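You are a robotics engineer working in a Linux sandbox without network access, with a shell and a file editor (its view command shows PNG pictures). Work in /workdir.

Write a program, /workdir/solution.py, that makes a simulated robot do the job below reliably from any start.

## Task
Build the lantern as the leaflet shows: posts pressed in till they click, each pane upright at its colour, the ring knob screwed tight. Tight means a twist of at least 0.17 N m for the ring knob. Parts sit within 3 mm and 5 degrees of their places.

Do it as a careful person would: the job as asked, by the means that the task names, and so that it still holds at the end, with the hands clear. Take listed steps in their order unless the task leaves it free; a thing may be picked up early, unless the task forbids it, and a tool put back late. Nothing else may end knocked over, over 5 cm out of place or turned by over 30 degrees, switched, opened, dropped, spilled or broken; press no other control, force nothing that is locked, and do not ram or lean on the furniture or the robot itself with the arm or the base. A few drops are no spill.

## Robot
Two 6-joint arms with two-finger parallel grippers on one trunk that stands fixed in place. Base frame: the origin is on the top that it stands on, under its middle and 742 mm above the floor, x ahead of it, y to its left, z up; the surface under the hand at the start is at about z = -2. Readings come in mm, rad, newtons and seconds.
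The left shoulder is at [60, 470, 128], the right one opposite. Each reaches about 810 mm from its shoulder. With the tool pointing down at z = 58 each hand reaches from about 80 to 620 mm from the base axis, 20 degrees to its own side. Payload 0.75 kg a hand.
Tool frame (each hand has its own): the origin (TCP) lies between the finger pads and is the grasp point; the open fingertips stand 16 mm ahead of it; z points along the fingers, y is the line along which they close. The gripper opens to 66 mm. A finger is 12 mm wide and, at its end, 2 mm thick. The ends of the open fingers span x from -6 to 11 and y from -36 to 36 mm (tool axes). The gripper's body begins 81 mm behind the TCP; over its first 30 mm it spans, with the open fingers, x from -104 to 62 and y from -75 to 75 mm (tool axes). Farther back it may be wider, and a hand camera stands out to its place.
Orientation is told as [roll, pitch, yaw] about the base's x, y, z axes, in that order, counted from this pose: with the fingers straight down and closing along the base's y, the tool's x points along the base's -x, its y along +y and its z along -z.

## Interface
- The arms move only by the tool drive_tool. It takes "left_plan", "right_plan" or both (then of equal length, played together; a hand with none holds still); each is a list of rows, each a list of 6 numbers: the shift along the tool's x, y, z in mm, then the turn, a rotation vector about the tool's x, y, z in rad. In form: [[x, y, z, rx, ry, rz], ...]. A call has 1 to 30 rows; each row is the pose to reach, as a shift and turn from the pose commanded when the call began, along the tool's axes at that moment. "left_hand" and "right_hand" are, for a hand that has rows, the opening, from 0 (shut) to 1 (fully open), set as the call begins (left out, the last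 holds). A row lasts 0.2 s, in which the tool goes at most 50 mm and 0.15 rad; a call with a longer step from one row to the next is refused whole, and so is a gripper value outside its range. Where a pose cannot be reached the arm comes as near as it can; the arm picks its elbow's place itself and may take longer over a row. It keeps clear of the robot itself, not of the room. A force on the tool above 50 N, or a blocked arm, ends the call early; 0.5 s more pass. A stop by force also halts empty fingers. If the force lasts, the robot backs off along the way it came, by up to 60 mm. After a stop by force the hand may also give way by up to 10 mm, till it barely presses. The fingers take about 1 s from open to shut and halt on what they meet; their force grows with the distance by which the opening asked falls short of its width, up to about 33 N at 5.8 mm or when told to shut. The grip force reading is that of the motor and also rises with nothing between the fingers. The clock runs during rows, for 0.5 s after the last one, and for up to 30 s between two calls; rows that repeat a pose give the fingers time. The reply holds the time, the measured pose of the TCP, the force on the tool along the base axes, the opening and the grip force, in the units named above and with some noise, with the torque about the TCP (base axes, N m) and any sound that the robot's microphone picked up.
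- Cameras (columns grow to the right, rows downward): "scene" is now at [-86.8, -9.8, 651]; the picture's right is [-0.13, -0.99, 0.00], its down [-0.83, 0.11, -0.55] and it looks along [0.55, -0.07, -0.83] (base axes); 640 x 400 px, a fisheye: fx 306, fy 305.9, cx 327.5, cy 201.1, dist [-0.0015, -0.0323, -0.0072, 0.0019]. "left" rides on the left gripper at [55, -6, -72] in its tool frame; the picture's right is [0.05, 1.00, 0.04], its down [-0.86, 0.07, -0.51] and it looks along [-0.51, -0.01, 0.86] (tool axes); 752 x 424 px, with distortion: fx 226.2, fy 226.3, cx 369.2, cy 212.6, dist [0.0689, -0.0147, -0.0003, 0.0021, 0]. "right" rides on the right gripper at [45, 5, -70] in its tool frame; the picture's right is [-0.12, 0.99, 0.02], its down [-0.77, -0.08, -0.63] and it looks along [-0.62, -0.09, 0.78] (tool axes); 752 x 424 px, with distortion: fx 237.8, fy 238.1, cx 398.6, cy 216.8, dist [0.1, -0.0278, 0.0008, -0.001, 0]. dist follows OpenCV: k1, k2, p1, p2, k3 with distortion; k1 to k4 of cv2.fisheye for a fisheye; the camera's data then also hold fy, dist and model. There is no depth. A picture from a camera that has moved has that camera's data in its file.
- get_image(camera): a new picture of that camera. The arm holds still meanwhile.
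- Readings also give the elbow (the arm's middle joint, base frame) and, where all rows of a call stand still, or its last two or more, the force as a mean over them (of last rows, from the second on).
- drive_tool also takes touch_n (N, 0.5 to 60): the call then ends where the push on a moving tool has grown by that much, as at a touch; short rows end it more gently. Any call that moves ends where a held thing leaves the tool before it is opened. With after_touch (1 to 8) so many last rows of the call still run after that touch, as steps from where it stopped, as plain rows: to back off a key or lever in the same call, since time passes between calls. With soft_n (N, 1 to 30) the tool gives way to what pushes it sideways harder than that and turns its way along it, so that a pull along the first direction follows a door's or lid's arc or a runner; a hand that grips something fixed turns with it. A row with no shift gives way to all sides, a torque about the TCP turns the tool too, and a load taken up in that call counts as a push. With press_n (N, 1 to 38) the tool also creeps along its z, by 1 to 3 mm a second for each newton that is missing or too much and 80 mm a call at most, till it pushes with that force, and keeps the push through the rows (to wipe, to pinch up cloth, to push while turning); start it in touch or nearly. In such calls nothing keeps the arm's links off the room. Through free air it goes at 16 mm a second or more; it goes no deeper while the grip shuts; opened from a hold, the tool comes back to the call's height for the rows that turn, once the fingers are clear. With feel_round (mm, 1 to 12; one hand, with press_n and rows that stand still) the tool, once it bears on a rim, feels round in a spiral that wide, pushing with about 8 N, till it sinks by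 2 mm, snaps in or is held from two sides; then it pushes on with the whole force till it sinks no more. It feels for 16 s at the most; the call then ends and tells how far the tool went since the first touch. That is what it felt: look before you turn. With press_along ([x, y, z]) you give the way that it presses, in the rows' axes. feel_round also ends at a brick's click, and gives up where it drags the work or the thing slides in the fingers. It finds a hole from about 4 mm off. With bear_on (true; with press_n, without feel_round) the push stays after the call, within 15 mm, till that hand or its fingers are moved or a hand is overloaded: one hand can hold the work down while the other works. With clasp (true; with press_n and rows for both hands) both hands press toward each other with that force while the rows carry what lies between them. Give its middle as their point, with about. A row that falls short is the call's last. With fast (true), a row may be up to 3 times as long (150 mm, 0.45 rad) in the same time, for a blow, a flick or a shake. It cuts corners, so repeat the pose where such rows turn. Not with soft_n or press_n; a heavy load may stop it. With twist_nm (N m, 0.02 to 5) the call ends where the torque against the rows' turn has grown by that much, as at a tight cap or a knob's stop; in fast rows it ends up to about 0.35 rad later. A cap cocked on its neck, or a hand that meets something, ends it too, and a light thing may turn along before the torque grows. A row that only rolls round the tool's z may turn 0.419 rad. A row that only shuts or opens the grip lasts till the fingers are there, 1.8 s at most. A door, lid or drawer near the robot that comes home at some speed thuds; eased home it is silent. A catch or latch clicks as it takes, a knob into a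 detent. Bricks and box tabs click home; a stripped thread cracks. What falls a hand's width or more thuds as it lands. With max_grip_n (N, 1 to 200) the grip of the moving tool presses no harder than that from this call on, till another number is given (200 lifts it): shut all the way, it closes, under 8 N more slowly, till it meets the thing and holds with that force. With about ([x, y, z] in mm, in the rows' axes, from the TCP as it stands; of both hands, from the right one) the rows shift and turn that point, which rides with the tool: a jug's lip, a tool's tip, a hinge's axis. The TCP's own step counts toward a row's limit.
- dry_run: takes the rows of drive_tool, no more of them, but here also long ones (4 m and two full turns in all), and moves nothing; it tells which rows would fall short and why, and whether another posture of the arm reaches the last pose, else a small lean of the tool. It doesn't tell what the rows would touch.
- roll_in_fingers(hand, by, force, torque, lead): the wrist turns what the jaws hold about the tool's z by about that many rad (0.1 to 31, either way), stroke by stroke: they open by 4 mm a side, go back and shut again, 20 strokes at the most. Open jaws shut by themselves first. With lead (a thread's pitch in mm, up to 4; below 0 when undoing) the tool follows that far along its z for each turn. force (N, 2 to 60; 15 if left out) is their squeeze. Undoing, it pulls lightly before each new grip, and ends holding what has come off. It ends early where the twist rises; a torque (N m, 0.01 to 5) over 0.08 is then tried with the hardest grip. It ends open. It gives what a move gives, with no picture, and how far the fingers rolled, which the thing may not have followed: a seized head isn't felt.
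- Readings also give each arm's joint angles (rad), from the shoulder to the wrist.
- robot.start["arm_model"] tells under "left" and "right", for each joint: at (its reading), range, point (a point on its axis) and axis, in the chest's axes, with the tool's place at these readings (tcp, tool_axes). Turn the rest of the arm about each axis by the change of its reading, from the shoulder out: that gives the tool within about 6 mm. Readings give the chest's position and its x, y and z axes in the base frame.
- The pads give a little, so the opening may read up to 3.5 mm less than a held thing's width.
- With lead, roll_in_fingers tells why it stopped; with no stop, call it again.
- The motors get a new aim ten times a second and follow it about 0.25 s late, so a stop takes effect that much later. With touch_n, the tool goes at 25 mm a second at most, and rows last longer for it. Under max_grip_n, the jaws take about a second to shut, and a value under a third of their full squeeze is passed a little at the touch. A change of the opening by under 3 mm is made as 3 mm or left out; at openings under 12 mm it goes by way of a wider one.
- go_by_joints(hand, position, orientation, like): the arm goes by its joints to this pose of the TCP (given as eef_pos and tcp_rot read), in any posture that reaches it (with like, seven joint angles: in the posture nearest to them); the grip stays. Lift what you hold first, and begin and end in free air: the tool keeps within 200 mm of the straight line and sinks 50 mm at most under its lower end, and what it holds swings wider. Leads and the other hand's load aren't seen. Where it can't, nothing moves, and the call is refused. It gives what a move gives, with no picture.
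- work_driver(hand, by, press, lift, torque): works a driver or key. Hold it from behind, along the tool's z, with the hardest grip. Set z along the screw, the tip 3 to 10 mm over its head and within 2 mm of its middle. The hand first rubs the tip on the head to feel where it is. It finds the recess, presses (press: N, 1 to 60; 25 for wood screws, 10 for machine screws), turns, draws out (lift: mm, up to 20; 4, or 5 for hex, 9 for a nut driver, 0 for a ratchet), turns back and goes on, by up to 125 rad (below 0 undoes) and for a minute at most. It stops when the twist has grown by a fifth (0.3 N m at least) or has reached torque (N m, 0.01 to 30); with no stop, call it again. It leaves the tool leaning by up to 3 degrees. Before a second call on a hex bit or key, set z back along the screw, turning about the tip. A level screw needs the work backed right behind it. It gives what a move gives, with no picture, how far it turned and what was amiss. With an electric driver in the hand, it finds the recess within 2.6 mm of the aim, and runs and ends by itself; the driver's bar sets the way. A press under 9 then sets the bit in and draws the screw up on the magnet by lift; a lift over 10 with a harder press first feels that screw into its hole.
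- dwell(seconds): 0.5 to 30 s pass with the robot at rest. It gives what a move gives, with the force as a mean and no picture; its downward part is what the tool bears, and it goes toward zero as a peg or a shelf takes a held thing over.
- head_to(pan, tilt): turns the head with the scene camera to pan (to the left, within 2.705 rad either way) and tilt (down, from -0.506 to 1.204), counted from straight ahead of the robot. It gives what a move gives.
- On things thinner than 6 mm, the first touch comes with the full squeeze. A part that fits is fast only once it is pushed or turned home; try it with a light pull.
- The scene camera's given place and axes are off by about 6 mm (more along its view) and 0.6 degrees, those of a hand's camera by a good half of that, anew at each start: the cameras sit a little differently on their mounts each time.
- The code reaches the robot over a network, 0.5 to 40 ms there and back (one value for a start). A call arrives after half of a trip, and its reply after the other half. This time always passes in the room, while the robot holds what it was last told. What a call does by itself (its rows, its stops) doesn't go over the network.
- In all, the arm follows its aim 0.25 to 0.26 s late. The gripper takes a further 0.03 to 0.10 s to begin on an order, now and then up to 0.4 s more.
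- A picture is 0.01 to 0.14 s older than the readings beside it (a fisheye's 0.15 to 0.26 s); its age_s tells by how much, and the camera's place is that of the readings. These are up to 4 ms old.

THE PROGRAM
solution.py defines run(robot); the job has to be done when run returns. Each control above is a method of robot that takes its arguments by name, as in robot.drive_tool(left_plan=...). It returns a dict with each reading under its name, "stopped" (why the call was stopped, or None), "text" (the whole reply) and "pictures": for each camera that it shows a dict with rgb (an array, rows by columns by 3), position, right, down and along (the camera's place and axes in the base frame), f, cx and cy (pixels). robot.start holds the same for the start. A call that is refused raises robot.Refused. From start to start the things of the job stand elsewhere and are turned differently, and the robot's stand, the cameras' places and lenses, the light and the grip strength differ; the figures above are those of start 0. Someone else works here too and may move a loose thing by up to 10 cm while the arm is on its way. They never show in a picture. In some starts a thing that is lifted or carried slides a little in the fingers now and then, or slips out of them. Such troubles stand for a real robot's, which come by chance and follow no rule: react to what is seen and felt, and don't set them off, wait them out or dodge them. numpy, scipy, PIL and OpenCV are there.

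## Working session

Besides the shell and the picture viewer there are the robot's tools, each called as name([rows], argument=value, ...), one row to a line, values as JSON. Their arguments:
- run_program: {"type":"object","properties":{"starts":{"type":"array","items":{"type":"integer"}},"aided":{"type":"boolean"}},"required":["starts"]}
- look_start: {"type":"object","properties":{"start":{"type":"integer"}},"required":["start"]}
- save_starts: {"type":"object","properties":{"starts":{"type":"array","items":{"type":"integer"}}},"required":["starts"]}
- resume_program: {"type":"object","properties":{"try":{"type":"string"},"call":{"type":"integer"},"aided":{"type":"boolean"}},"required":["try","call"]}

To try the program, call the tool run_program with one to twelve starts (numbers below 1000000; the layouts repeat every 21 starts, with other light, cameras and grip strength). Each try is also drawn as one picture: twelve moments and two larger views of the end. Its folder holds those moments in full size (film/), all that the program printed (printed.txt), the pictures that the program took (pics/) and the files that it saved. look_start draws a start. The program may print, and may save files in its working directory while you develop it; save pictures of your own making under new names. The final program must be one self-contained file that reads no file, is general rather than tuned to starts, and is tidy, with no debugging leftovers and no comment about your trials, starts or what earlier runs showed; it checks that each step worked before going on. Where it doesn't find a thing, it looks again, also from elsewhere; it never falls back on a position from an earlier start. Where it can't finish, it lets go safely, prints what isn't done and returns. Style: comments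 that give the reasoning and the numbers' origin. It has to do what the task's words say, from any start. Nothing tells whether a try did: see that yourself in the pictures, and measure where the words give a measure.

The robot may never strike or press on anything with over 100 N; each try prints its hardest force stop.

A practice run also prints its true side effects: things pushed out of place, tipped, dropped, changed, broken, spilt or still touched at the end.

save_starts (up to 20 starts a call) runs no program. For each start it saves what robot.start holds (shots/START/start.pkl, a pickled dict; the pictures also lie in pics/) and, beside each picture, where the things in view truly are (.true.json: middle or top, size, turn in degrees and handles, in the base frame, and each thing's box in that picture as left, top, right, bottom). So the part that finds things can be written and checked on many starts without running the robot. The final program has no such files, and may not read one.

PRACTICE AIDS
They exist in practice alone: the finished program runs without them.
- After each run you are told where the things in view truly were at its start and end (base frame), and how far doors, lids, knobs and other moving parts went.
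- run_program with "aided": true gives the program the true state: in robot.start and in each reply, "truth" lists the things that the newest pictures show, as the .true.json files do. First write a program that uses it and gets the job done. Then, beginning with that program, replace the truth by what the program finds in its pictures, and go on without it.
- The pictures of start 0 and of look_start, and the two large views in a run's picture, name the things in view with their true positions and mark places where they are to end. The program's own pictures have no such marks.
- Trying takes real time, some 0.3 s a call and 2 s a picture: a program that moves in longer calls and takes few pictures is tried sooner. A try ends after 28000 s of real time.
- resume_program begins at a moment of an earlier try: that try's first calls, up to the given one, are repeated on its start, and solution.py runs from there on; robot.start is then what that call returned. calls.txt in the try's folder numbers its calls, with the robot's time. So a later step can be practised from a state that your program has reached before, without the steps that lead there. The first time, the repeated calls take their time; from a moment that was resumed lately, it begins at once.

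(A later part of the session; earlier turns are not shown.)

View /workdir/v/m0.png

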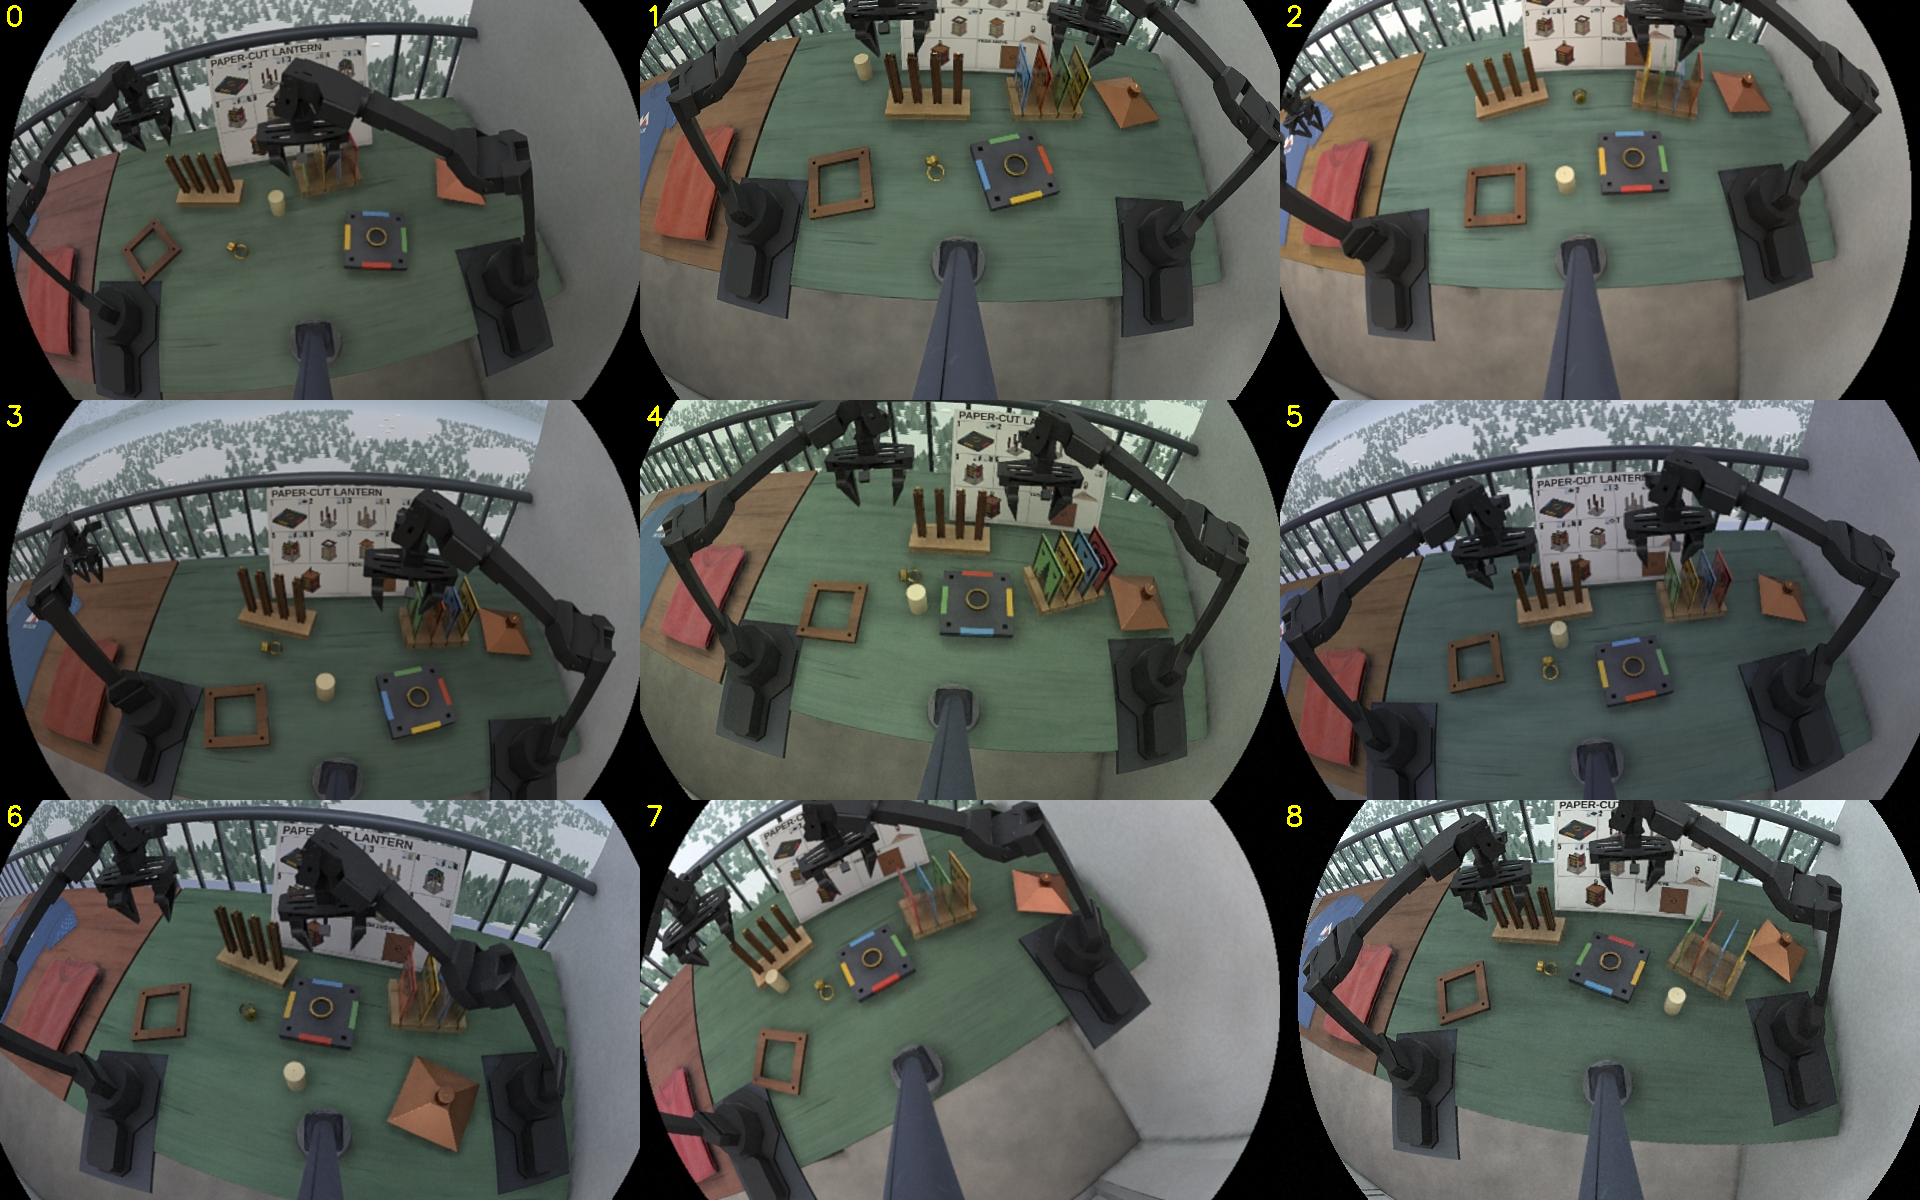

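View /workdir/v/m1.png

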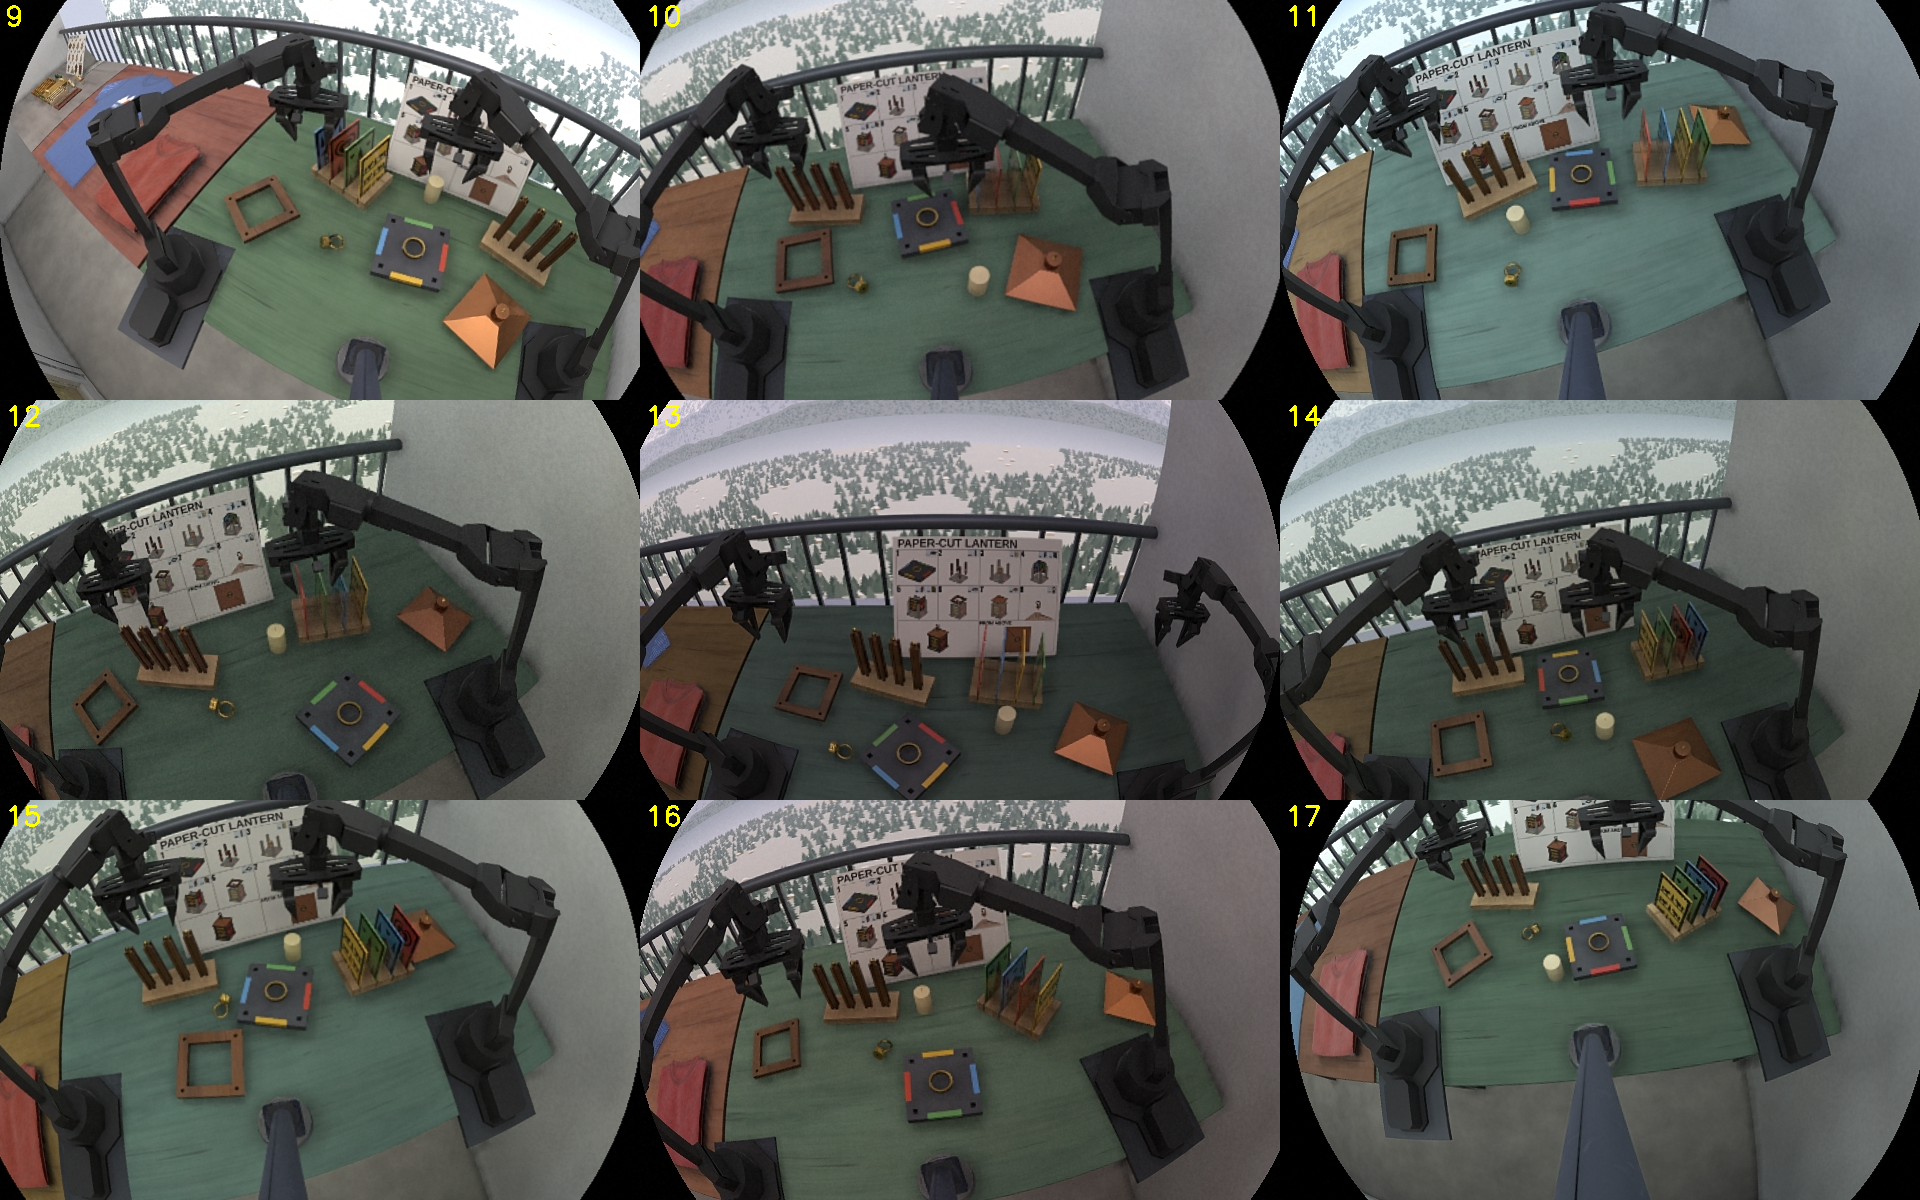

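```bash
cd /workdir; python3 -c "
import json,pickle
for s in range(21):
    T={}
    for s2 in (s,s+21):
      if s2>39: continue
      for c in ['scene','left','right']:
        for t in json.load(open(f'shots/{s2}/pics/000_{c}.true.json'))['things']:
            T[t['name']]=t
    d=pickle.load(open(f'shots/{s}/start.pkl','rb'))
    def f(n):
        t=T.get(n)
        return '%s(%d,%d,%d)'%(n.split()[0][:2]+n.split()[-1][:3],t['centre'][0],t['centre'][1],t['yaw']) if t else '-'
    b=T['lantern base']
    print(s,b['size'][0],b['foot_top_z'][0],*[f(n) for n in ['lantern base','lantern candle','top frame','copper roof','ring knob','post holder','pane holder','lantern leaflet']],T['ring knob']['tilt'],[int(x) for x in d['left_eef_pos']+d['right_eef_pos']])
"
```

```text
0 144.0 -2.0 labas(220,-166,169) lacan(339,56,126) tofra(251,409,43) coroo(370,-455,-18) rikno(233,157,-30) pohol(410,245,-97) pahol(436,-77,-81) lalea(622,-1,-86) 106 [411, 319, 221, 288, -24, 219]
1 160.0 -4.0 labas(217,-113,-72) lacan(495,283,-132) tofra(165,279,104) coroo(467,-458,110) rikno(206,63,-66) pohol(387,95,-89) pahol(428,-196,-82) lalea(610,-18,-89) 106 [327, 130, 253, 363, -204, 229]
2 155.0 -4.0 labas(214,-148,175) lacan(176,11,-14) tofra(177,181,177) coroo(419,-540,0) rikno(436,-50,90) - pahol(408,-281,-108) - 106 [351, 685, 216, 298, -188, 270]
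3 161.0 -7.0 labas(211,-162,-72) lacan(211,55,5) tofra(113,255,107) coroo(453,-465,90) rikno(315,210,12) pohol(411,220,-97) pahol(437,-218,-81) lalea(628,51,-80) 106 [307, 735, 218, 279, -73, 263]
4 160.0 -2.0 labas(247,-42,0) lacan(237,91,95) tofra(213,301,-91) coroo(271,-479,-178) rikno(318,118,16) pohol(435,28,-91) pahol(309,-259,-73) lalea(604,-186,-92) 106 [319, 150, 260, 327, -130, 230]
5 147.0 -7.0 labas(201,-107,-177) lacan(304,47,134) tofra(270,265,9) coroo(339,-587,-21) rikno(231,79,-86) pohol(401,59,-87) pahol(373,-298,-92) lalea(560,-125,-93) 106 [326, 133, 217, 305, -175, 241]
6 158.0 -2.0 labas(277,7,169) lacan(115,57,125) tofra(279,410,7) coroo(62,-233,152) rikno(284,178,120) pohol(425,174,-115) pahol(293,-240,-94) lalea(540,-96,-103) 106 [294, 297, 315, 288, -2, 228]
7 152.0 -10.0 labas(286,-24,-178) lacan(364,225,-31) tofra(181,298,-123) coroo(269,-518,59) rikno(282,116,-69) pohol(449,206,-79) pahol(346,-230,-95) lalea(627,-88,-90) 106 [280, 215, 304, 348, -54, 217]
8 154.0 0.0 labas(291,-37,-29) lacan(168,-169,101) tofra(266,358,-77) coroo(305,-523,132) rikno(304,119,-10) pohol(436,174,-104) pahol(269,-282,-130) lalea(559,-139,-101) 106 [310, 168, 229, 343, -82, 228]
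9 164.0 -1.0 labas(279,-49,-92) lacan(463,-74,-139) tofra(299,352,48) coroo(152,-264,147) rikno(255,138,28) pohol(340,-332,-115) pahol(465,150,-114) lalea(584,-135,-100) 106 [357, 216, 234, 344, -72, 233]
10 167.0 0.0 labas(371,17,-80) lacan(186,-87,180) tofra(279,345,-80) coroo(203,-256,157) rikno(213,193,137) pohol(432,301,-92) pahol(452,-190,-93) lalea(630,33,-84) 106 [314, 276, 292, 287, -31, 235]
11 157.0 -4.0 labas(346,-79,172) lacan(261,88,74) tofra(251,392,176) coroo(436,-516,168) rikno(150,126,78) pohol(372,137,-77) pahol(334,-304,-102) lalea(549,69,-87) 106 [349, 229, 254, 328, -129, 226]
12 159.0 -5.0 labas(138,-162,-61) lacan(361,-58,-134) tofra(282,418,39) coroo(327,-485,-63) rikno(227,97,-27) pohol(345,197,-105) pahol(409,-205,-94) lalea(587,149,-83) 106 [352, 223, 228, 327, -130, 227]
13 154.0 -6.0 labas(200,105,-34) lacan(298,-93,59) tofra(333,392,-92) coroo(264,-313,63) rikno(190,256,-2) pohol(393,179,-100) pahol(416,-102,-95) - 106 [295, 381, 254, 395, -471, 202]
14 158.0 -9.0 labas(369,-5,92) lacan(206,-72,59) tofra(207,284,-169) coroo(107,-222,-171) rikno(222,32,127) pohol(400,218,-84) pahol(397,-285,-85) lalea(602,7,-82) 106 [314, 161, 260, 340, -89, 222]
15 154.0 0.0 labas(288,-34,-108) lacan(401,-94,-122) tofra(154,136,174) coroo(405,-454,-78) rikno(286,95,-121) pohol(377,199,-87) pahol(327,-280,-81) lalea(584,-30,-83) 106 [316, 156, 283, 327, -129, 228]
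16 153.0 -5.0 labas(204,-47,81) lacan(421,-60,69) tofra(410,352,2) coroo(280,-595,55) rikno(332,59,55) pohol(463,97,-104) pahol(350,-283,-143) lalea(627,-114,-92) 106 [301, 185, 284, 342, -84, 222]
17 146.0 -9.0 labas(241,-53,-178) lacan(194,57,10) tofra(304,303,-154) coroo(300,-558,-52) rikno(316,109,-171) pohol(452,174,-105) pahol(304,-287,-67) lalea(621,-105,-95) 106 [366, 199, 216, 332, -117, 215]
18 169.0 -2.0 labas(288,-58,173) lacan(180,-251,38) tofra(387,332,-168) coroo(266,-560,-125) rikno(206,109,-36) pohol(486,93,-106) pahol(405,-313,-91) lalea(629,-113,-96) 106 [311, 165, 236, 328, -127, 261]
19 147.0 -7.0 labas(241,11,-154) lacan(239,136,20) tofra(234,413,-11) coroo(8,-246,-65) rikno(159,184,60) pohol(418,182,-105) pahol(245,-276,-104) lalea(531,-49,-101) 106 [271, 226, 332, 288, -14, 217]
20 144.0 -4.0 labas(204,-25,-54) lacan(193,116,-66) tofra(431,326,175) coroo(-141,-257,167) rikno(102,166,-17) pohol(391,104,-134) pahol(141,-239,-116) lalea(394,-167,-120) 106 [379, 277, 243, 287, -22, 217]
```

look_start(start=13)

```text
time: 0.0
left_eef_pos: [295.4, 381.0, 254.1]
left_tcp_rot: [0.002, 0.012, -0.002]
left_contact_force: [-0.1, -0.2, -0.9]
left_wrist_torque: [0.02, -0.05, -0.03]
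left_opening: 65.9
left_grip_force: 0.0
left_joint angles: [0.36, -0.344, 0.0, 1.838, 0.002, 1.662, 0.358]
left_elbow: [17.9, 486.0, 430.9]
right_eef_pos: [395.1, -471.0, 202.9]
right_tcp_rot: [-0.003, 0.014, 0.002]
right_contact_force: [-0.1, 0.2, -0.8]
right_wrist_torque: [0.01, 0.05, 0.05]
right_opening: 65.9
right_grip_force: 0.1
right_joint angles: [-0.002, -0.066, 0.0, 1.733, -0.003, 1.489, -0.003]
right_elbow: [99.1, -470.1, 431.0]
chest position: [0.0, -0.2, 127.8]
chest axes: [[1.0, 0.0, 0.0], [0.0, 1.0, 0.0], [0.0, 0.0, 1.0]]
head pan, tilt: [0.089, 0.7]
pictures: runs/003_start13/pics/000_scene.png, runs/003_start13/pics/000_right.png, runs/003_start13/pics/000_left.png
```

```bash
cd /workdir; python3 -c "
import cv2,numpy as np
ims=[cv2.imread(f'shots/{i}/pics/000_{c}.png')[::-1,::-1] for i,c in [(1,'left'),(8,'right'),(14,'right'),(20,'right'),(18,'right'),(11,'left')]]
cv2.imwrite('v/a.png',np.vstack([np.hstack(ims[r*2:r*2+2]) for r in range(3)]))
ims=[cv2.imread(f'shots/{i}/pics/000_scene.png') for i in (18,19,20)]
cv2.imwrite('v/b.png',np.hstack(ims))
import pickle
for s in range(0,40,3):
    d=pickle.load(open(f'shots/{s}/start.pkl','rb'))
    for h in ['left','right']:
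        p=d['pictures'][h]; m=d['arm_model'][h]; R=np.array(m['tool_axes']).T
        print(s,h,np.round(R.T@(p['position']-d[h+'_eef_pos']),1),np.round(R.T@p['along'],2),np.round(R.T@p['right'],2),p['f'],p['cx'],p['cy'],p['dist'],p['rgb'].shape, m['point'][1])
"
```

```text
0 left [ 54.3  -5.8 -71.3] [-0.51 -0.01  0.86] [0.05 1.   0.04] 226.2 369.2 212.6 [ 0.0689 -0.0147 -0.0003  0.0021  0.    ] (424, 752, 3) [60.0, 470.0, 0.0]
0 right [ 45.6   4.4 -71.1] [-0.62 -0.09  0.78] [-0.12  0.99  0.02] 237.8 398.6 216.8 [ 0.1    -0.0278  0.0008 -0.001   0.    ] (424, 752, 3) [60.0, -470.0, 0.0]
3 left [ 47.9  -4.7 -67.8] [-0.54  0.    0.84] [-0.03  1.   -0.02] 221.4 354.7 212.9 [ 0.0965 -0.0231  0.0006  0.0007  0.    ] (424, 752, 3) [60.0, 470.0, 0.0]
3 right [ 53.4   7.3 -71.9] [-0.59 -0.05  0.81] [-0.01  1.    0.05] 215.5 373.2 218.3 [ 0.1    -0.0238  0.0012 -0.0003  0.    ] (424, 752, 3) [60.0, -470.0, 0.0]
6 left [ 48.9   3.5 -70.4] [-0.62  0.1   0.78] [ 0.04  0.99 -0.1 ] 250.0 389.8 216.4 [ 0.1    -0.0322 -0.0015  0.      0.    ] (424, 752, 3) [60.0, 470.0, 0.0]
6 right [ 49.3   7.7 -74.2] [-0.61 -0.07  0.79] [-0.06  1.    0.04] 225.8 387.0 212.8 [ 0.1    -0.0236 -0.0007  0.0024  0.    ] (424, 752, 3) [60.0, -470.0, 0.0]
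9 left [ 51.7   0.8 -69. ] [-0.61  0.    0.79] [-0.01  1.   -0.01] 281.9 384.6 204.6 [ 0.0874 -0.0388 -0.0005 -0.0002  0.    ] (424, 752, 3) [60.0, 470.0, 0.0]
9 right [ 47.9   2.8 -70.5] [-0.62 -0.06  0.78] [-0.1   0.99 -0.  ] 264.1 392.2 218.4 [ 0.0963 -0.0341 -0.0008  0.0011  0.    ] (424, 752, 3) [60.0, -470.0, 0.0]
12 left [ 46.7  -1.5 -71.1] [-0.57 -0.02  0.82] [0.09 0.99 0.09] 225.0 376.8 212.6 [ 0.0471 -0.0048 -0.0002  0.0005  0.    ] (424, 752, 3) [60.0, 470.0, 0.0]
12 right [ 56.1   5.  -73.3] [-0.58 -0.05  0.81] [-0.01  1.    0.06] 239.8 383.2 219.7 [ 0.0762 -0.0237 -0.0005  0.0003  0.    ] (424, 752, 3) [60.0, -470.0, 0.0]
15 left [ 45.3  -4.3 -69.2] [-0.61  0.01  0.79] [-0.04  1.   -0.04] 248.8 380.1 215.6 [ 0.0734 -0.0255 -0.0007  0.0017  0.    ] (424, 752, 3) [60.0, 470.0, 0.0]
15 right [ 49.3  -0.5 -69.1] [-0.56 -0.07  0.82] [-0.11  0.99  0.02] 242.3 368.7 223.8 [ 0.0467 -0.0139 -0.0007 -0.0002  0.    ] (424, 752, 3) [60.0, -470.0, 0.0]
18 left [ 49.9  -0.7 -73.3] [-0.63  0.09  0.78] [ 0.12  0.99 -0.01] 234.9 381.1 216.1 [ 0.0735 -0.0051  0.0002 -0.0008  0.    ] (424, 752, 3) [60.0, 470.0, 0.0]
18 right [ 44.5   8.6 -69.7] [-0.62 -0.02  0.78] [-0.11  0.99 -0.06] 242.7 378.7 220.8 [ 0.1    -0.0303  0.0006  0.0019  0.    ] (424, 752, 3) [60.0, -470.0, 0.0]
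21 left [ 52.6  -4.5 -73.6] [-0.64  0.06  0.77] [ 0.01  1.   -0.07] 225.0 365.7 213.2 [ 0.1    -0.0255  0.0007 -0.0004  0.    ] (424, 752, 3) [60.0, 470.0, 0.0]
21 right [ 55.7   6.5 -74.7] [-0.6   0.02  0.8 ] [-0.06  1.   -0.08] 234.2 365.7 221.8 [ 0.0836 -0.0146 -0.002  -0.0004  0.    ] (424, 752, 3) [60.0, -470.0, 0.0]
24 left [ 53.1   1.1 -74.2] [-0.53 -0.01  0.85] [0.05 1.   0.05] 221.3 377.7 216.3 [ 0.0538 -0.0153  0.0005 -0.0004  0.    ] (424, 752, 3) [60.0, 470.0, 0.0]
24 right [ 53.9   7.8 -73. ] [-0.63  0.02  0.77] [-0.1   0.99 -0.11] 232.5 380.3 215.9 [ 0.0646 -0.0191 -0.0005 -0.0001  0.    ] (424, 752, 3) [60.0, -470.0, 0.0]
27 left [ 47.   -5.8 -72.1] [-0.53  0.09  0.84] [ 0.03  1.   -0.09] 218.7 364.7 210.9 [ 0.1    -0.0243  0.0007  0.0006  0.    ] (424, 752, 3) [60.0, 470.0, 0.0]
27 right [ 52.9   5.2 -72.7] [-0.6  -0.07  0.79] [-0.13  0.99 -0.02] 255.2 396.9 210.9 [ 0.0532 -0.0199  0.0003  0.0001  0.    ] (424, 752, 3) [60.0, -470.0, 0.0]
30 left [ 49.2   2.5 -72.2] [-0.53  0.06  0.85] [ 0.02  1.   -0.06] 229.1 374.0 211.9 [ 0.1    -0.0278 -0.0008 -0.0004  0.    ] (424, 752, 3) [60.0, 470.0, 0.0]
30 right [ 49.6   1.  -74.6] [-0.62 -0.1   0.78] [-0.09  0.99  0.06] 191.4 371.6 210.4 [ 0.0887 -0.0126 -0.0008 -0.0002  0.    ] (424, 752, 3) [60.0, -470.0, 0.0]
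33 left [ 46.8  -2.2 -71.6] [-0.61  0.01  0.79] [0.07 1.   0.04] 237.0 379.4 214.6 [ 0.0875 -0.0262 -0.0007 -0.0003  0.    ] (424, 752, 3) [60.0, 470.0, 0.0]
33 right [ 49.4  -1.8 -72.4] [-0.55  0.03  0.84] [-0.11  0.99 -0.11] 224.0 387.5 213.2 [ 0.1    -0.0247 -0.0006 -0.0004  0.    ] (424, 752, 3) [60.0, -470.0, 0.0]
36 left [ 51.5  -3.2 -68.9] [-0.55 -0.01  0.84] [0.05 1.   0.04] 218.3 377.9 215.7 [ 0.0795 -0.0015  0.0006 -0.0011  0.    ] (424, 752, 3) [60.0, 470.0, 0.0]
36 right [ 48.1   0.5 -70.2] [-0.62  0.01  0.78] [0.04 1.   0.02] 229.7 385.9 215.4 [ 0.0885 -0.0201  0.0011 -0.0008  0.    ] (424, 752, 3) [60.0, -470.0, 0.0]
39 left [ 51.7   2.6 -65.7] [-0.54  0.04  0.84] [-0.01  1.   -0.06] 295.0 372.3 222.2 [ 0.1    -0.0498 -0.0017  0.0018  0.    ] (424, 752, 3) [60.0, 470.0, 0.0]
39 right [ 52.6   2.1 -74.5] [-0.59  0.01  0.81] [-0.03  1.   -0.04] 213.5 378.6 217.5 [ 0.0608 -0.013  -0.0005 -0.0004  0.    ] (424, 752, 3) [60.0, -470.0, 0.0]
```

View /workdir/v/a.png

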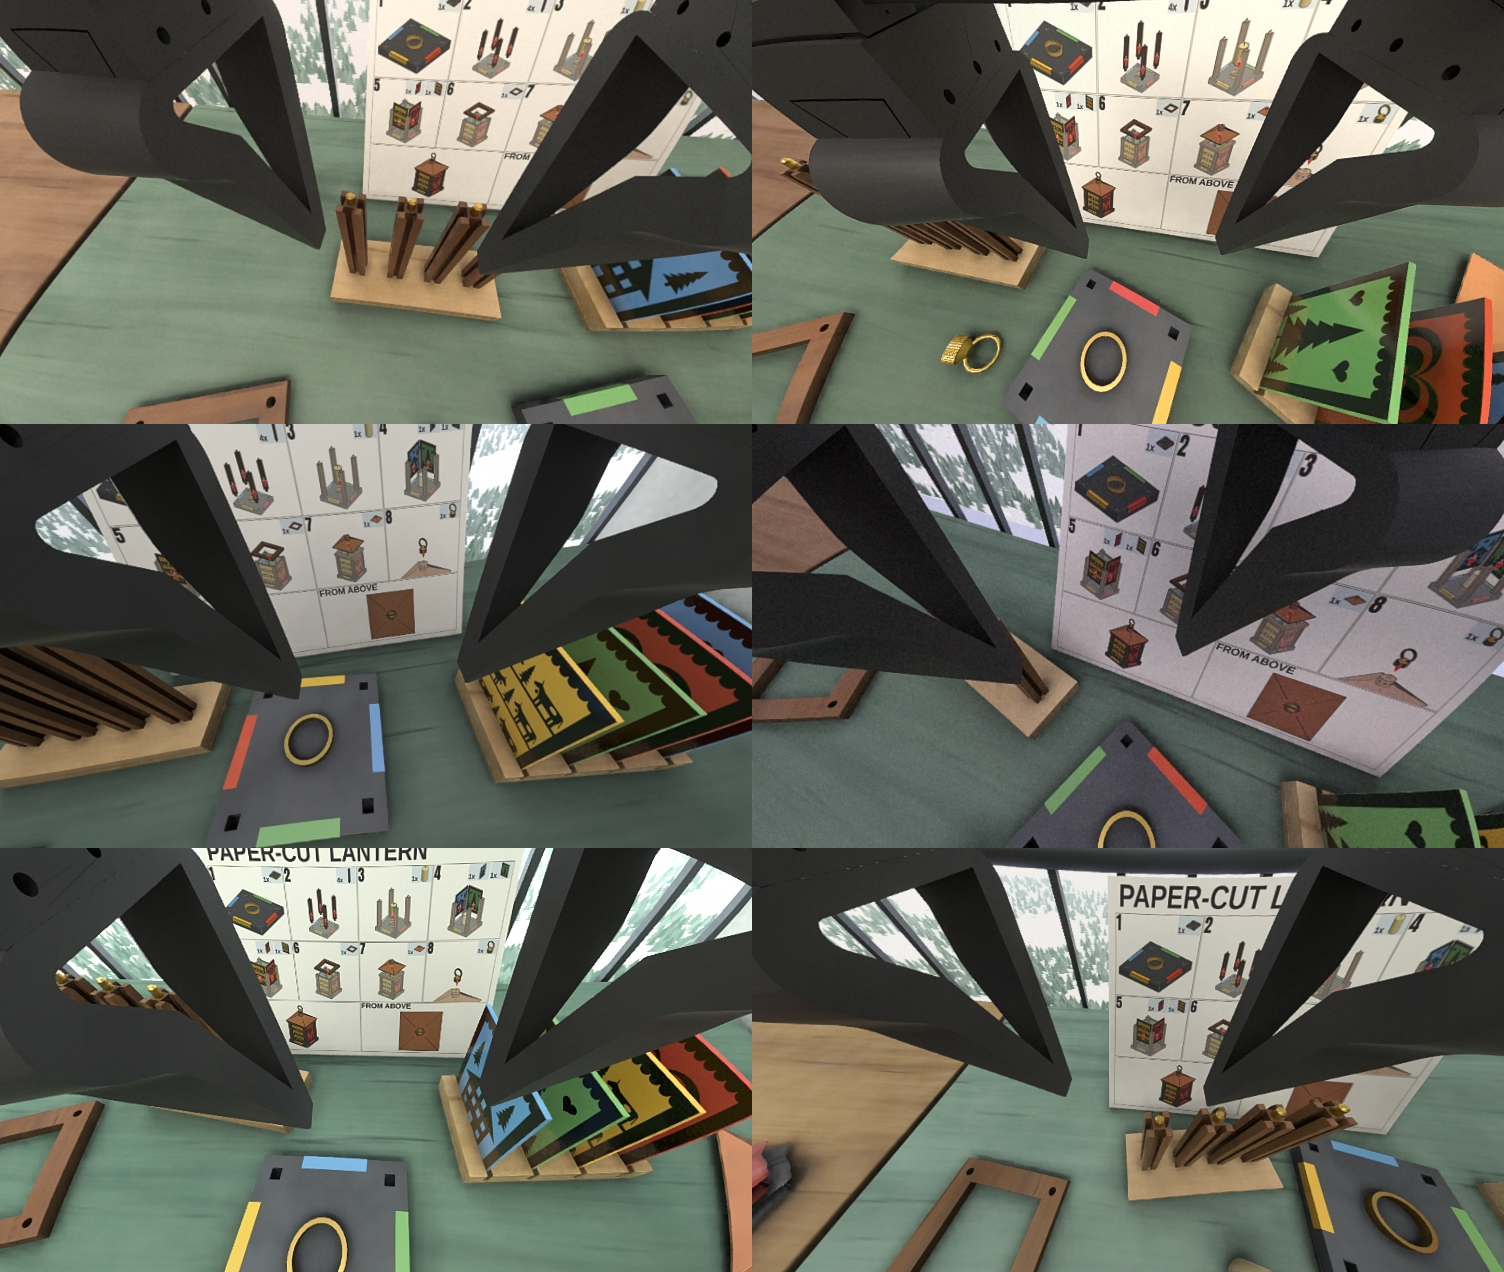

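View /workdir/v/b.png

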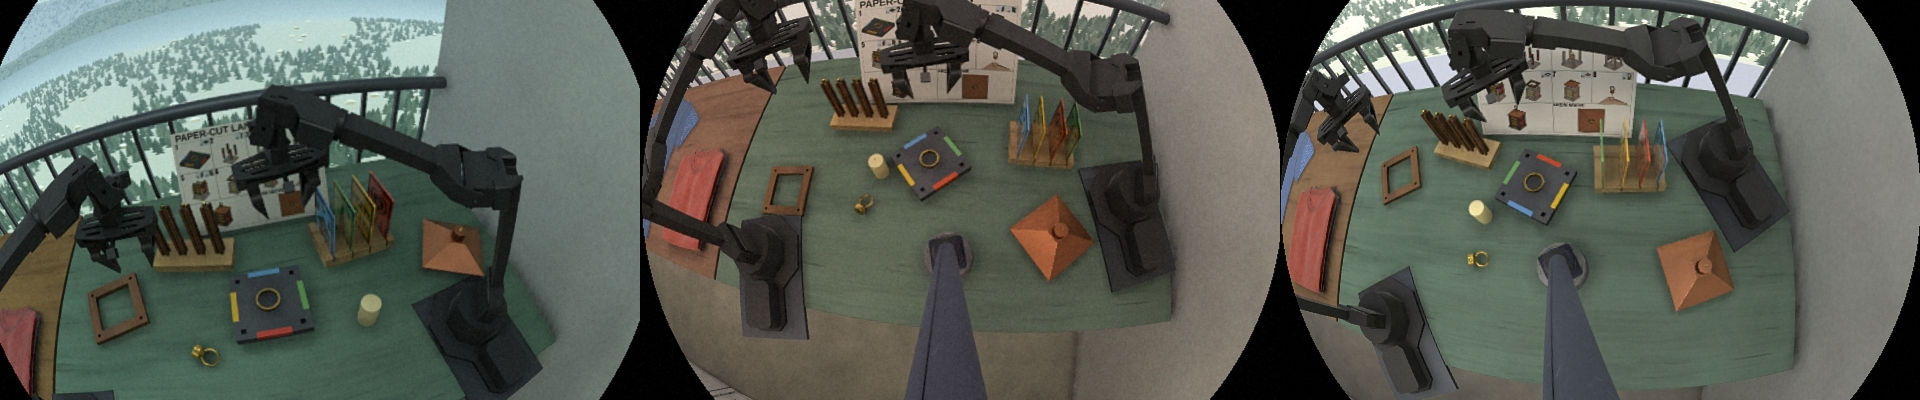

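View /workdir/runs/003_start13/pics/000_scene.png

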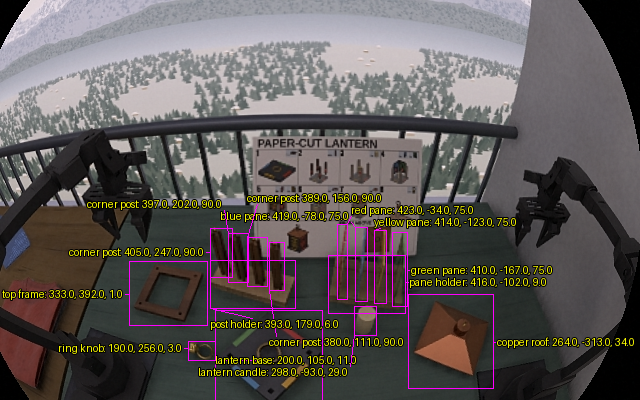

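```bash
cd /workdir; ls runs runs/*; python3 -c "
import pickle,numpy as np
np.set_printoptions(suppress=True,precision=3,linewidth=200)
from scipy.spatial.transform import Rotation as Ro
for s in [0,1,2,3,20]:
  d=pickle.load(open(f'shots/{s}/start.pkl','rb'))
  print(d['chest position'],d['head pan, tilt'],d['pictures']['scene']['position'],d['pictures']['scene']['f'])
  for h in ['left','right']:
    m=d['arm_model'][h]
    P=np.array(m['point']);A=np.array(m['axis']);q=np.array(m['at']);t=np.array(m['tcp']);R=np.array(m['tool_axes']).T
    for i in range(7):
        if i==2: continue
        r=Ro.from_rotvec(-q[i]*A[i]/np.linalg.norm(A[i])).as_matrix()
        p=P[i].copy()
        for j in range(i+1,7):
            P[j]=p+r@(P[j]-p);A[j]=r@A[j]
        t=p+r@(t-p);R=r@R
    print(s,h,P.round(1).tolist(),A.round(3).tolist(),t,R.round(3).tolist())
"
```

```text
runs:
003_start13

runs/003_start13:
pics
[-0.2, -0.0, 128.0] [-0.133, 0.984] [-86.8  -9.8 651. ] 306.0
0 left [[60.0, 470.0, -48.0], [60.0, 470.0, 0.0], [60.0, 470.0, 0.0], [119.6, 470.0, 300.0], [119.5, 470.0, 500.0], [119.5, 470.0, 600.0], [119.5, 470.0, 704.8]] [[0.0, 0.0, -1.0], [-0.0, 1.0, 0.0], [0.0, 0.0, 0.0], [-0.0, 1.0, 0.0], [0.0, 0.0, -1.0], [-0.0, 1.0, -0.0], [-0.0, 0.0, -1.0]] [119.467 469.954 799.842] [[1.0, 0.001, -0.001], [-0.001, 1.0, -0.0], [0.001, -0.0, 1.0]]
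0 right [[60.0, -470.0, -48.0], [60.0, -470.0, 0.0], [60.0, -470.0, 0.0], [119.5, -470.0, 300.0], [119.5, -470.0, 500.0], [119.5, -470.0, 600.0], [119.5, -470.0, 704.8]] [[0.0, 0.0, 1.0], [-0.0, 1.0, 0.0], [0.0, 0.0, 0.0], [-0.0, 1.0, 0.0], [-0.0, -0.0, 1.0], [-0.0, 1.0, 0.0], [-0.0, -0.0, 1.0]] [ 119.352 -469.978  799.767] [[1.0, -0.001, -0.001], [0.001, 1.0, -0.0], [0.001, 0.0, 1.0]]
[0.1, -0.1, 128.1] [0.063, 1.201] [-102.1    3.7  636.8] 324.0
1 left [[60.0, 470.0, -48.0], [60.0, 470.0, -0.0], [60.0, 470.0, -0.0], [119.6, 470.0, 300.0], [119.6, 470.0, 500.0], [119.6, 469.9, 600.0], [119.6, 470.0, 704.7]] [[0.0, 0.0, -1.0], [-0.0, 1.0, 0.0], [0.0, 0.0, 0.0], [-0.0, 1.0, 0.0], [-0.0, 0.0, -1.0], [-0.0, 1.0, 0.0], [-0.0, 0.0, -1.0]] [119.551 470.026 799.759] [[1.0, 0.001, -0.001], [-0.001, 1.0, -0.0], [0.001, 0.0, 1.0]]
1 right [[60.0, -470.0, -48.0], [60.0, -470.0, 0.0], [60.0, -470.0, 0.0], [119.5, -470.0, 300.1], [119.5, -470.0, 500.0], [119.5, -469.9, 600.1], [119.5, -470.0, 704.9]] [[0.0, 0.0, 1.0], [0.0, 1.0, 0.0], [0.0, 0.0, 0.0], [0.0, 1.0, 0.0], [-0.0, 0.0, 1.0], [0.0, 1.0, -0.0], [-0.0, 0.0, 1.0]] [ 119.457 -469.993  799.802] [[1.0, -0.001, -0.001], [0.001, 1.0, 0.0], [0.001, -0.0, 1.0]]
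[0.0, -0.0, 128.0] [-0.136, 1.201] [-102.5   -7.9  636.7] 305.7
2 left [[60.0, 470.0, -48.0], [60.0, 470.0, 0.0], [60.0, 470.0, 0.0], [119.6, 470.0, 300.1], [119.6, 470.0, 500.0], [119.7, 470.0, 600.1], [119.7, 470.0, 704.8]] [[0.0, 0.0, -1.0], [-0.0, 1.0, 0.0], [0.0, 0.0, 0.0], [-0.0, 1.0, 0.0], [-0.0, -0.0, -1.0], [-0.0, 1.0, -0.0], [0.0, -0.0, -1.0]] [119.573 470.002 799.786] [[1.0, 0.001, -0.001], [-0.001, 1.0, 0.0], [0.001, 0.0, 1.0]]
2 right [[60.0, -470.0, -48.0], [60.0, -470.0, 0.0], [60.0, -470.0, 0.0], [119.5, -470.0, 300.0], [119.5, -470.0, 500.0], [119.5, -470.0, 600.0], [119.6, -470.0, 704.7]] [[0.0, 0.0, 1.0], [-0.0, 1.0, 0.0], [0.0, 0.0, 0.0], [-0.0, 1.0, 0.0], [0.0, -0.0, 1.0], [-0.0, 1.0, 0.0], [-0.0, -0.0, 1.0]] [ 119.491 -470.07   799.754] [[1.0, -0.001, -0.001], [0.001, 1.0, -0.0], [0.001, 0.0, 1.0]]
[-0.1, -0.0, 128.0] [0.147, 0.873] [-80.2  11.8 659.6] 300.0
3 left [[60.0, 470.0, -48.0], [60.0, 470.0, 0.0], [60.0, 470.0, 0.0], [119.5, 470.0, 300.0], [119.5, 470.0, 500.0], [119.5, 470.0, 600.0], [119.6, 470.0, 704.8]] [[0.0, 0.0, -1.0], [0.0, 1.0, 0.0], [0.0, 0.0, 0.0], [0.0, 1.0, 0.0], [0.0, -0.0, -1.0], [0.0, 1.0, -0.0], [-0.0, -0.0, -1.0]] [119.431 470.067 799.716] [[1.0, 0.001, -0.001], [-0.001, 1.0, 0.0], [0.001, -0.0, 1.0]]
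3 right [[60.0, -470.0, -48.0], [60.0, -470.0, 0.0], [60.0, -470.0, 0.0], [119.6, -470.0, 300.1], [119.5, -470.0, 500.0], [119.6, -470.0, 600.0], [119.6, -470.1, 704.7]] [[0.0, 0.0, 1.0], [-0.0, 1.0, 0.0], [0.0, 0.0, 0.0], [-0.0, 1.0, 0.0], [0.0, -0.0, 1.0], [-0.0, 1.0, 0.0], [-0.0, -0.0, 1.0]] [ 119.489 -470.085  799.732] [[1.0, -0.001, -0.001], [0.001, 1.0, -0.0], [0.001, -0.0, 1.0]]
[0.0, 0.1, 128.0] [-0.476, 1.201] [-108.4  -26.6  636.7] 302.4
20 left [[60.0, 470.0, -48.0], [60.0, 470.0, 0.0], [60.0, 470.0, 0.0], [119.5, 470.0, 300.0], [119.6, 470.0, 500.1], [119.5, 470.0, 600.0], [119.5, 469.9, 704.7]] [[0.0, 0.0, -1.0], [0.0, 1.0, 0.0], [0.0, 0.0, 0.0], [0.0, 1.0, 0.0], [0.0, 0.0, -1.0], [0.0, 1.0, 0.0], [-0.0, 0.0, -1.0]] [119.423 470.002 799.715] [[1.0, 0.001, -0.001], [-0.001, 1.0, -0.0], [0.001, 0.0, 1.0]]
20 right [[60.0, -470.0, -48.0], [60.0, -470.0, 0.0], [60.0, -470.0, 0.0], [119.6, -470.0, 300.0], [119.6, -470.0, 499.9], [119.6, -470.0, 600.0], [119.6, -469.9, 704.7]] [[0.0, 0.0, 1.0], [-0.0, 1.0, 0.0], [0.0, 0.0, 0.0], [-0.0, 1.0, -0.0], [0.0, -0.0, 1.0], [-0.0, 1.0, 0.0], [0.0, -0.0, 1.0]] [ 119.469 -470.026  799.696] [[1.0, -0.001, -0.001], [0.001, 1.0, -0.0], [0.001, 0.0, 1.0]]
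```

```bash
mkdir -p /workdir/dev; cd /workdir; cat > dev/exlib.py <<'EOF'
import numpy as np, pickle, time, cv2
from scipy.spatial.transform import Rotation as Ro
np.set_printoptions(suppress=True,precision=2,linewidth=200)
DOWN=np.diag([-1.,1,-1])
def rv(v): return Ro.from_rotvec(v).as_matrix()
def lg(R): return Ro.from_matrix(R).as_rotvec()
def rz(a): return rv([0,0,a])
def ry(a): return rv([0,a,0])
def rx(a): return rv([a,0,0])
D=np.pi/180
def ori(yaw,pitch=0,roll=0):
    # pitch>0: fingers swing forward (away from camera side)
    return rz(yaw*D)@ry(-pitch*D)@DOWN@rz(roll*D)
class Bot:
    def __init__(s,robot):
        s.r=robot; s.last=robot.start; s.cmd={h:s.read(h) for h in('left','right')}; s.log=[]; s.n=0
    def read(s,h):
        return np.array(s.last[h+'_eef_pos'],float),Ro.from_euler('xyz',s.last[h+'_tcp_rot']).as_matrix()@DOWN
    def call(s,name,**k):
        t=time.time()
        o=getattr(s.r,name)(**k)
        if 'left_eef_pos' in o: s.last=o
        s.dt=time.time()-t
        return o
    def move(s,h,p,R=None,step=30,hold=1,**k):
        p0,R0=s.cmd[h]; p=np.array(p,float); R=R0 if R is None else R
        d=R0.T@(p-p0); w=lg(R0.T@R)
        n=int(max(1,np.ceil(np.linalg.norm(d)/step),np.ceil(np.linalg.norm(w)/.13)))
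        rows=[list(map(float,np.r_[d,w]*(i+1)/n)) for i in range(n)]
        rows+= [rows[-1]]*hold
        if 'hand' in k: k[h+'_hand']=k.pop('hand')
        o=s.call('drive_tool',**{h+'_plan':rows},**k)
        s.cmd[h]=(p,R)
        q,Q=s.read(h)
        print('move',h,p,'err',q-p,lg(Q@R.T)/D,'F',o[h+'_contact_force'],o[h+'_wrist_torque'],o[h+'_opening'],o['stopped'],list(o.get('pictures',{})),'%.1fs'%s.dt)
        if o['stopped']: print(o['text']); s.cmd[h]=(q,Q)
        return o
    def pic(s,c,tag=''):
        o=s.call('get_image',camera=c)
        d=dict(o); d['tag']=tag; d['cmd']=dict(s.cmd); d['last']={k:v for k,v in s.last.items() if k!='pictures'}
        pickle.dump(d,open('p%03d.pkl'%s.n,'wb')); print('pic',s.n,c,tag,'%.1fs'%s.dt); s.n+=1
        return o
    def cam_to(s,h,target,dist,yaw,tilt,roll=0):
        # camera looks at target; tilt from vertical
        R=ori(yaw,tilt-36,roll)
        a=R@np.array([-.588,0,.809])
        a=R@rv([0,22*D,0])@np.array([-.588,0,.809])
        p=np.array(target)-a*dist-R@np.array([50,0,-71])
        return s.move(h,p,R)
EOF
cat dev/exlib.py > solution.py; cat >> solution.py <<'EOF'
def run(robot):
    b=Bot(robot)
    print([a for a in dir(robot) if not a.startswith('_')])
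    o=b.move('right',[288,-100,260]); print(o['text']); print(o.keys())
    o=b.move('right',[300,-450,260])
    o=b.call('head_to',pan=0,tilt=1.1);print(o['text'],o.keys())
    o=b.pic('scene');print(o['text'],o.keys())
    B=[220,-166,14]
    for yaw,tilt,dist in [(60,36,200),(60,36,140),(60,20,200),(90,36,200),(120,36,200),(30,36,200),(60,36,300),(90,70,220),(90,100,200)]:
        b.cam_to('right',B,dist,yaw,tilt); b.pic('right','base')
    b.move('right',[220,-250,150],ori(60))
    b.move('right',[330,-450,150],ori(0))
    for yaw,tilt,dist in [(0,36,140),(0,80,130),(30,36,110)]:
        b.cam_to('right',[370,-455,60],dist,yaw,tilt); b.pic('right','roof')
    b.move('right',[330,-450,230],ori(0))
    b.move('right',[380,-100,230],ori(9))
    for yaw,tilt,dist in [(9,36,130),(50,50,150),(99,60,170)]:
        b.cam_to('right',[446,-137,140],dist,yaw,tilt); b.pic('right','pane')
    b.move('right',[400,-50,230],ori(0,30))
    b.pic('right','leaf')
    for y in (-130,-30):
        b.move('right',[500,y,190],ori(0,60)); b.pic('right','leaf')
    b.move('right',[300,-450,260],ori(0))
    for yaw,tilt,dist in [(0,36,110),(-7,25,105),(-50,50,110),(0,90,120)]:
        b.cam_to('left',[418,309,165],dist,yaw,tilt); b.pic('left','post')
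    b.move('left',[350,309,60],ori(-7,50)); b.pic('left','postfoot')
    b.move('left',[280,380,100],ori(0)); b.pic('left','frame')
    b.move('left',[310,409,40],ori(0)); b.pic('left','frame')
    b.move('left',[250,200,100],ori(-60))
    for yaw,tilt,dist in [(-30,36,120),(-120,36,120),(-30,85,130),(-90,85,130)]:
        b.cam_to('left',[233,157,10],dist,yaw,tilt); b.pic('left','knob')
    b.move('left',[250,200,250],ori(0))
    b.move('left',[500,100,200],ori(0,60)); b.pic('left','leaf')
    o=b.call('dry_run',left_plan=[[0,0,50,0,0,0],[0,-600,0,0,0,0]]); print(o)
EOF
```

```text
(no output)
```

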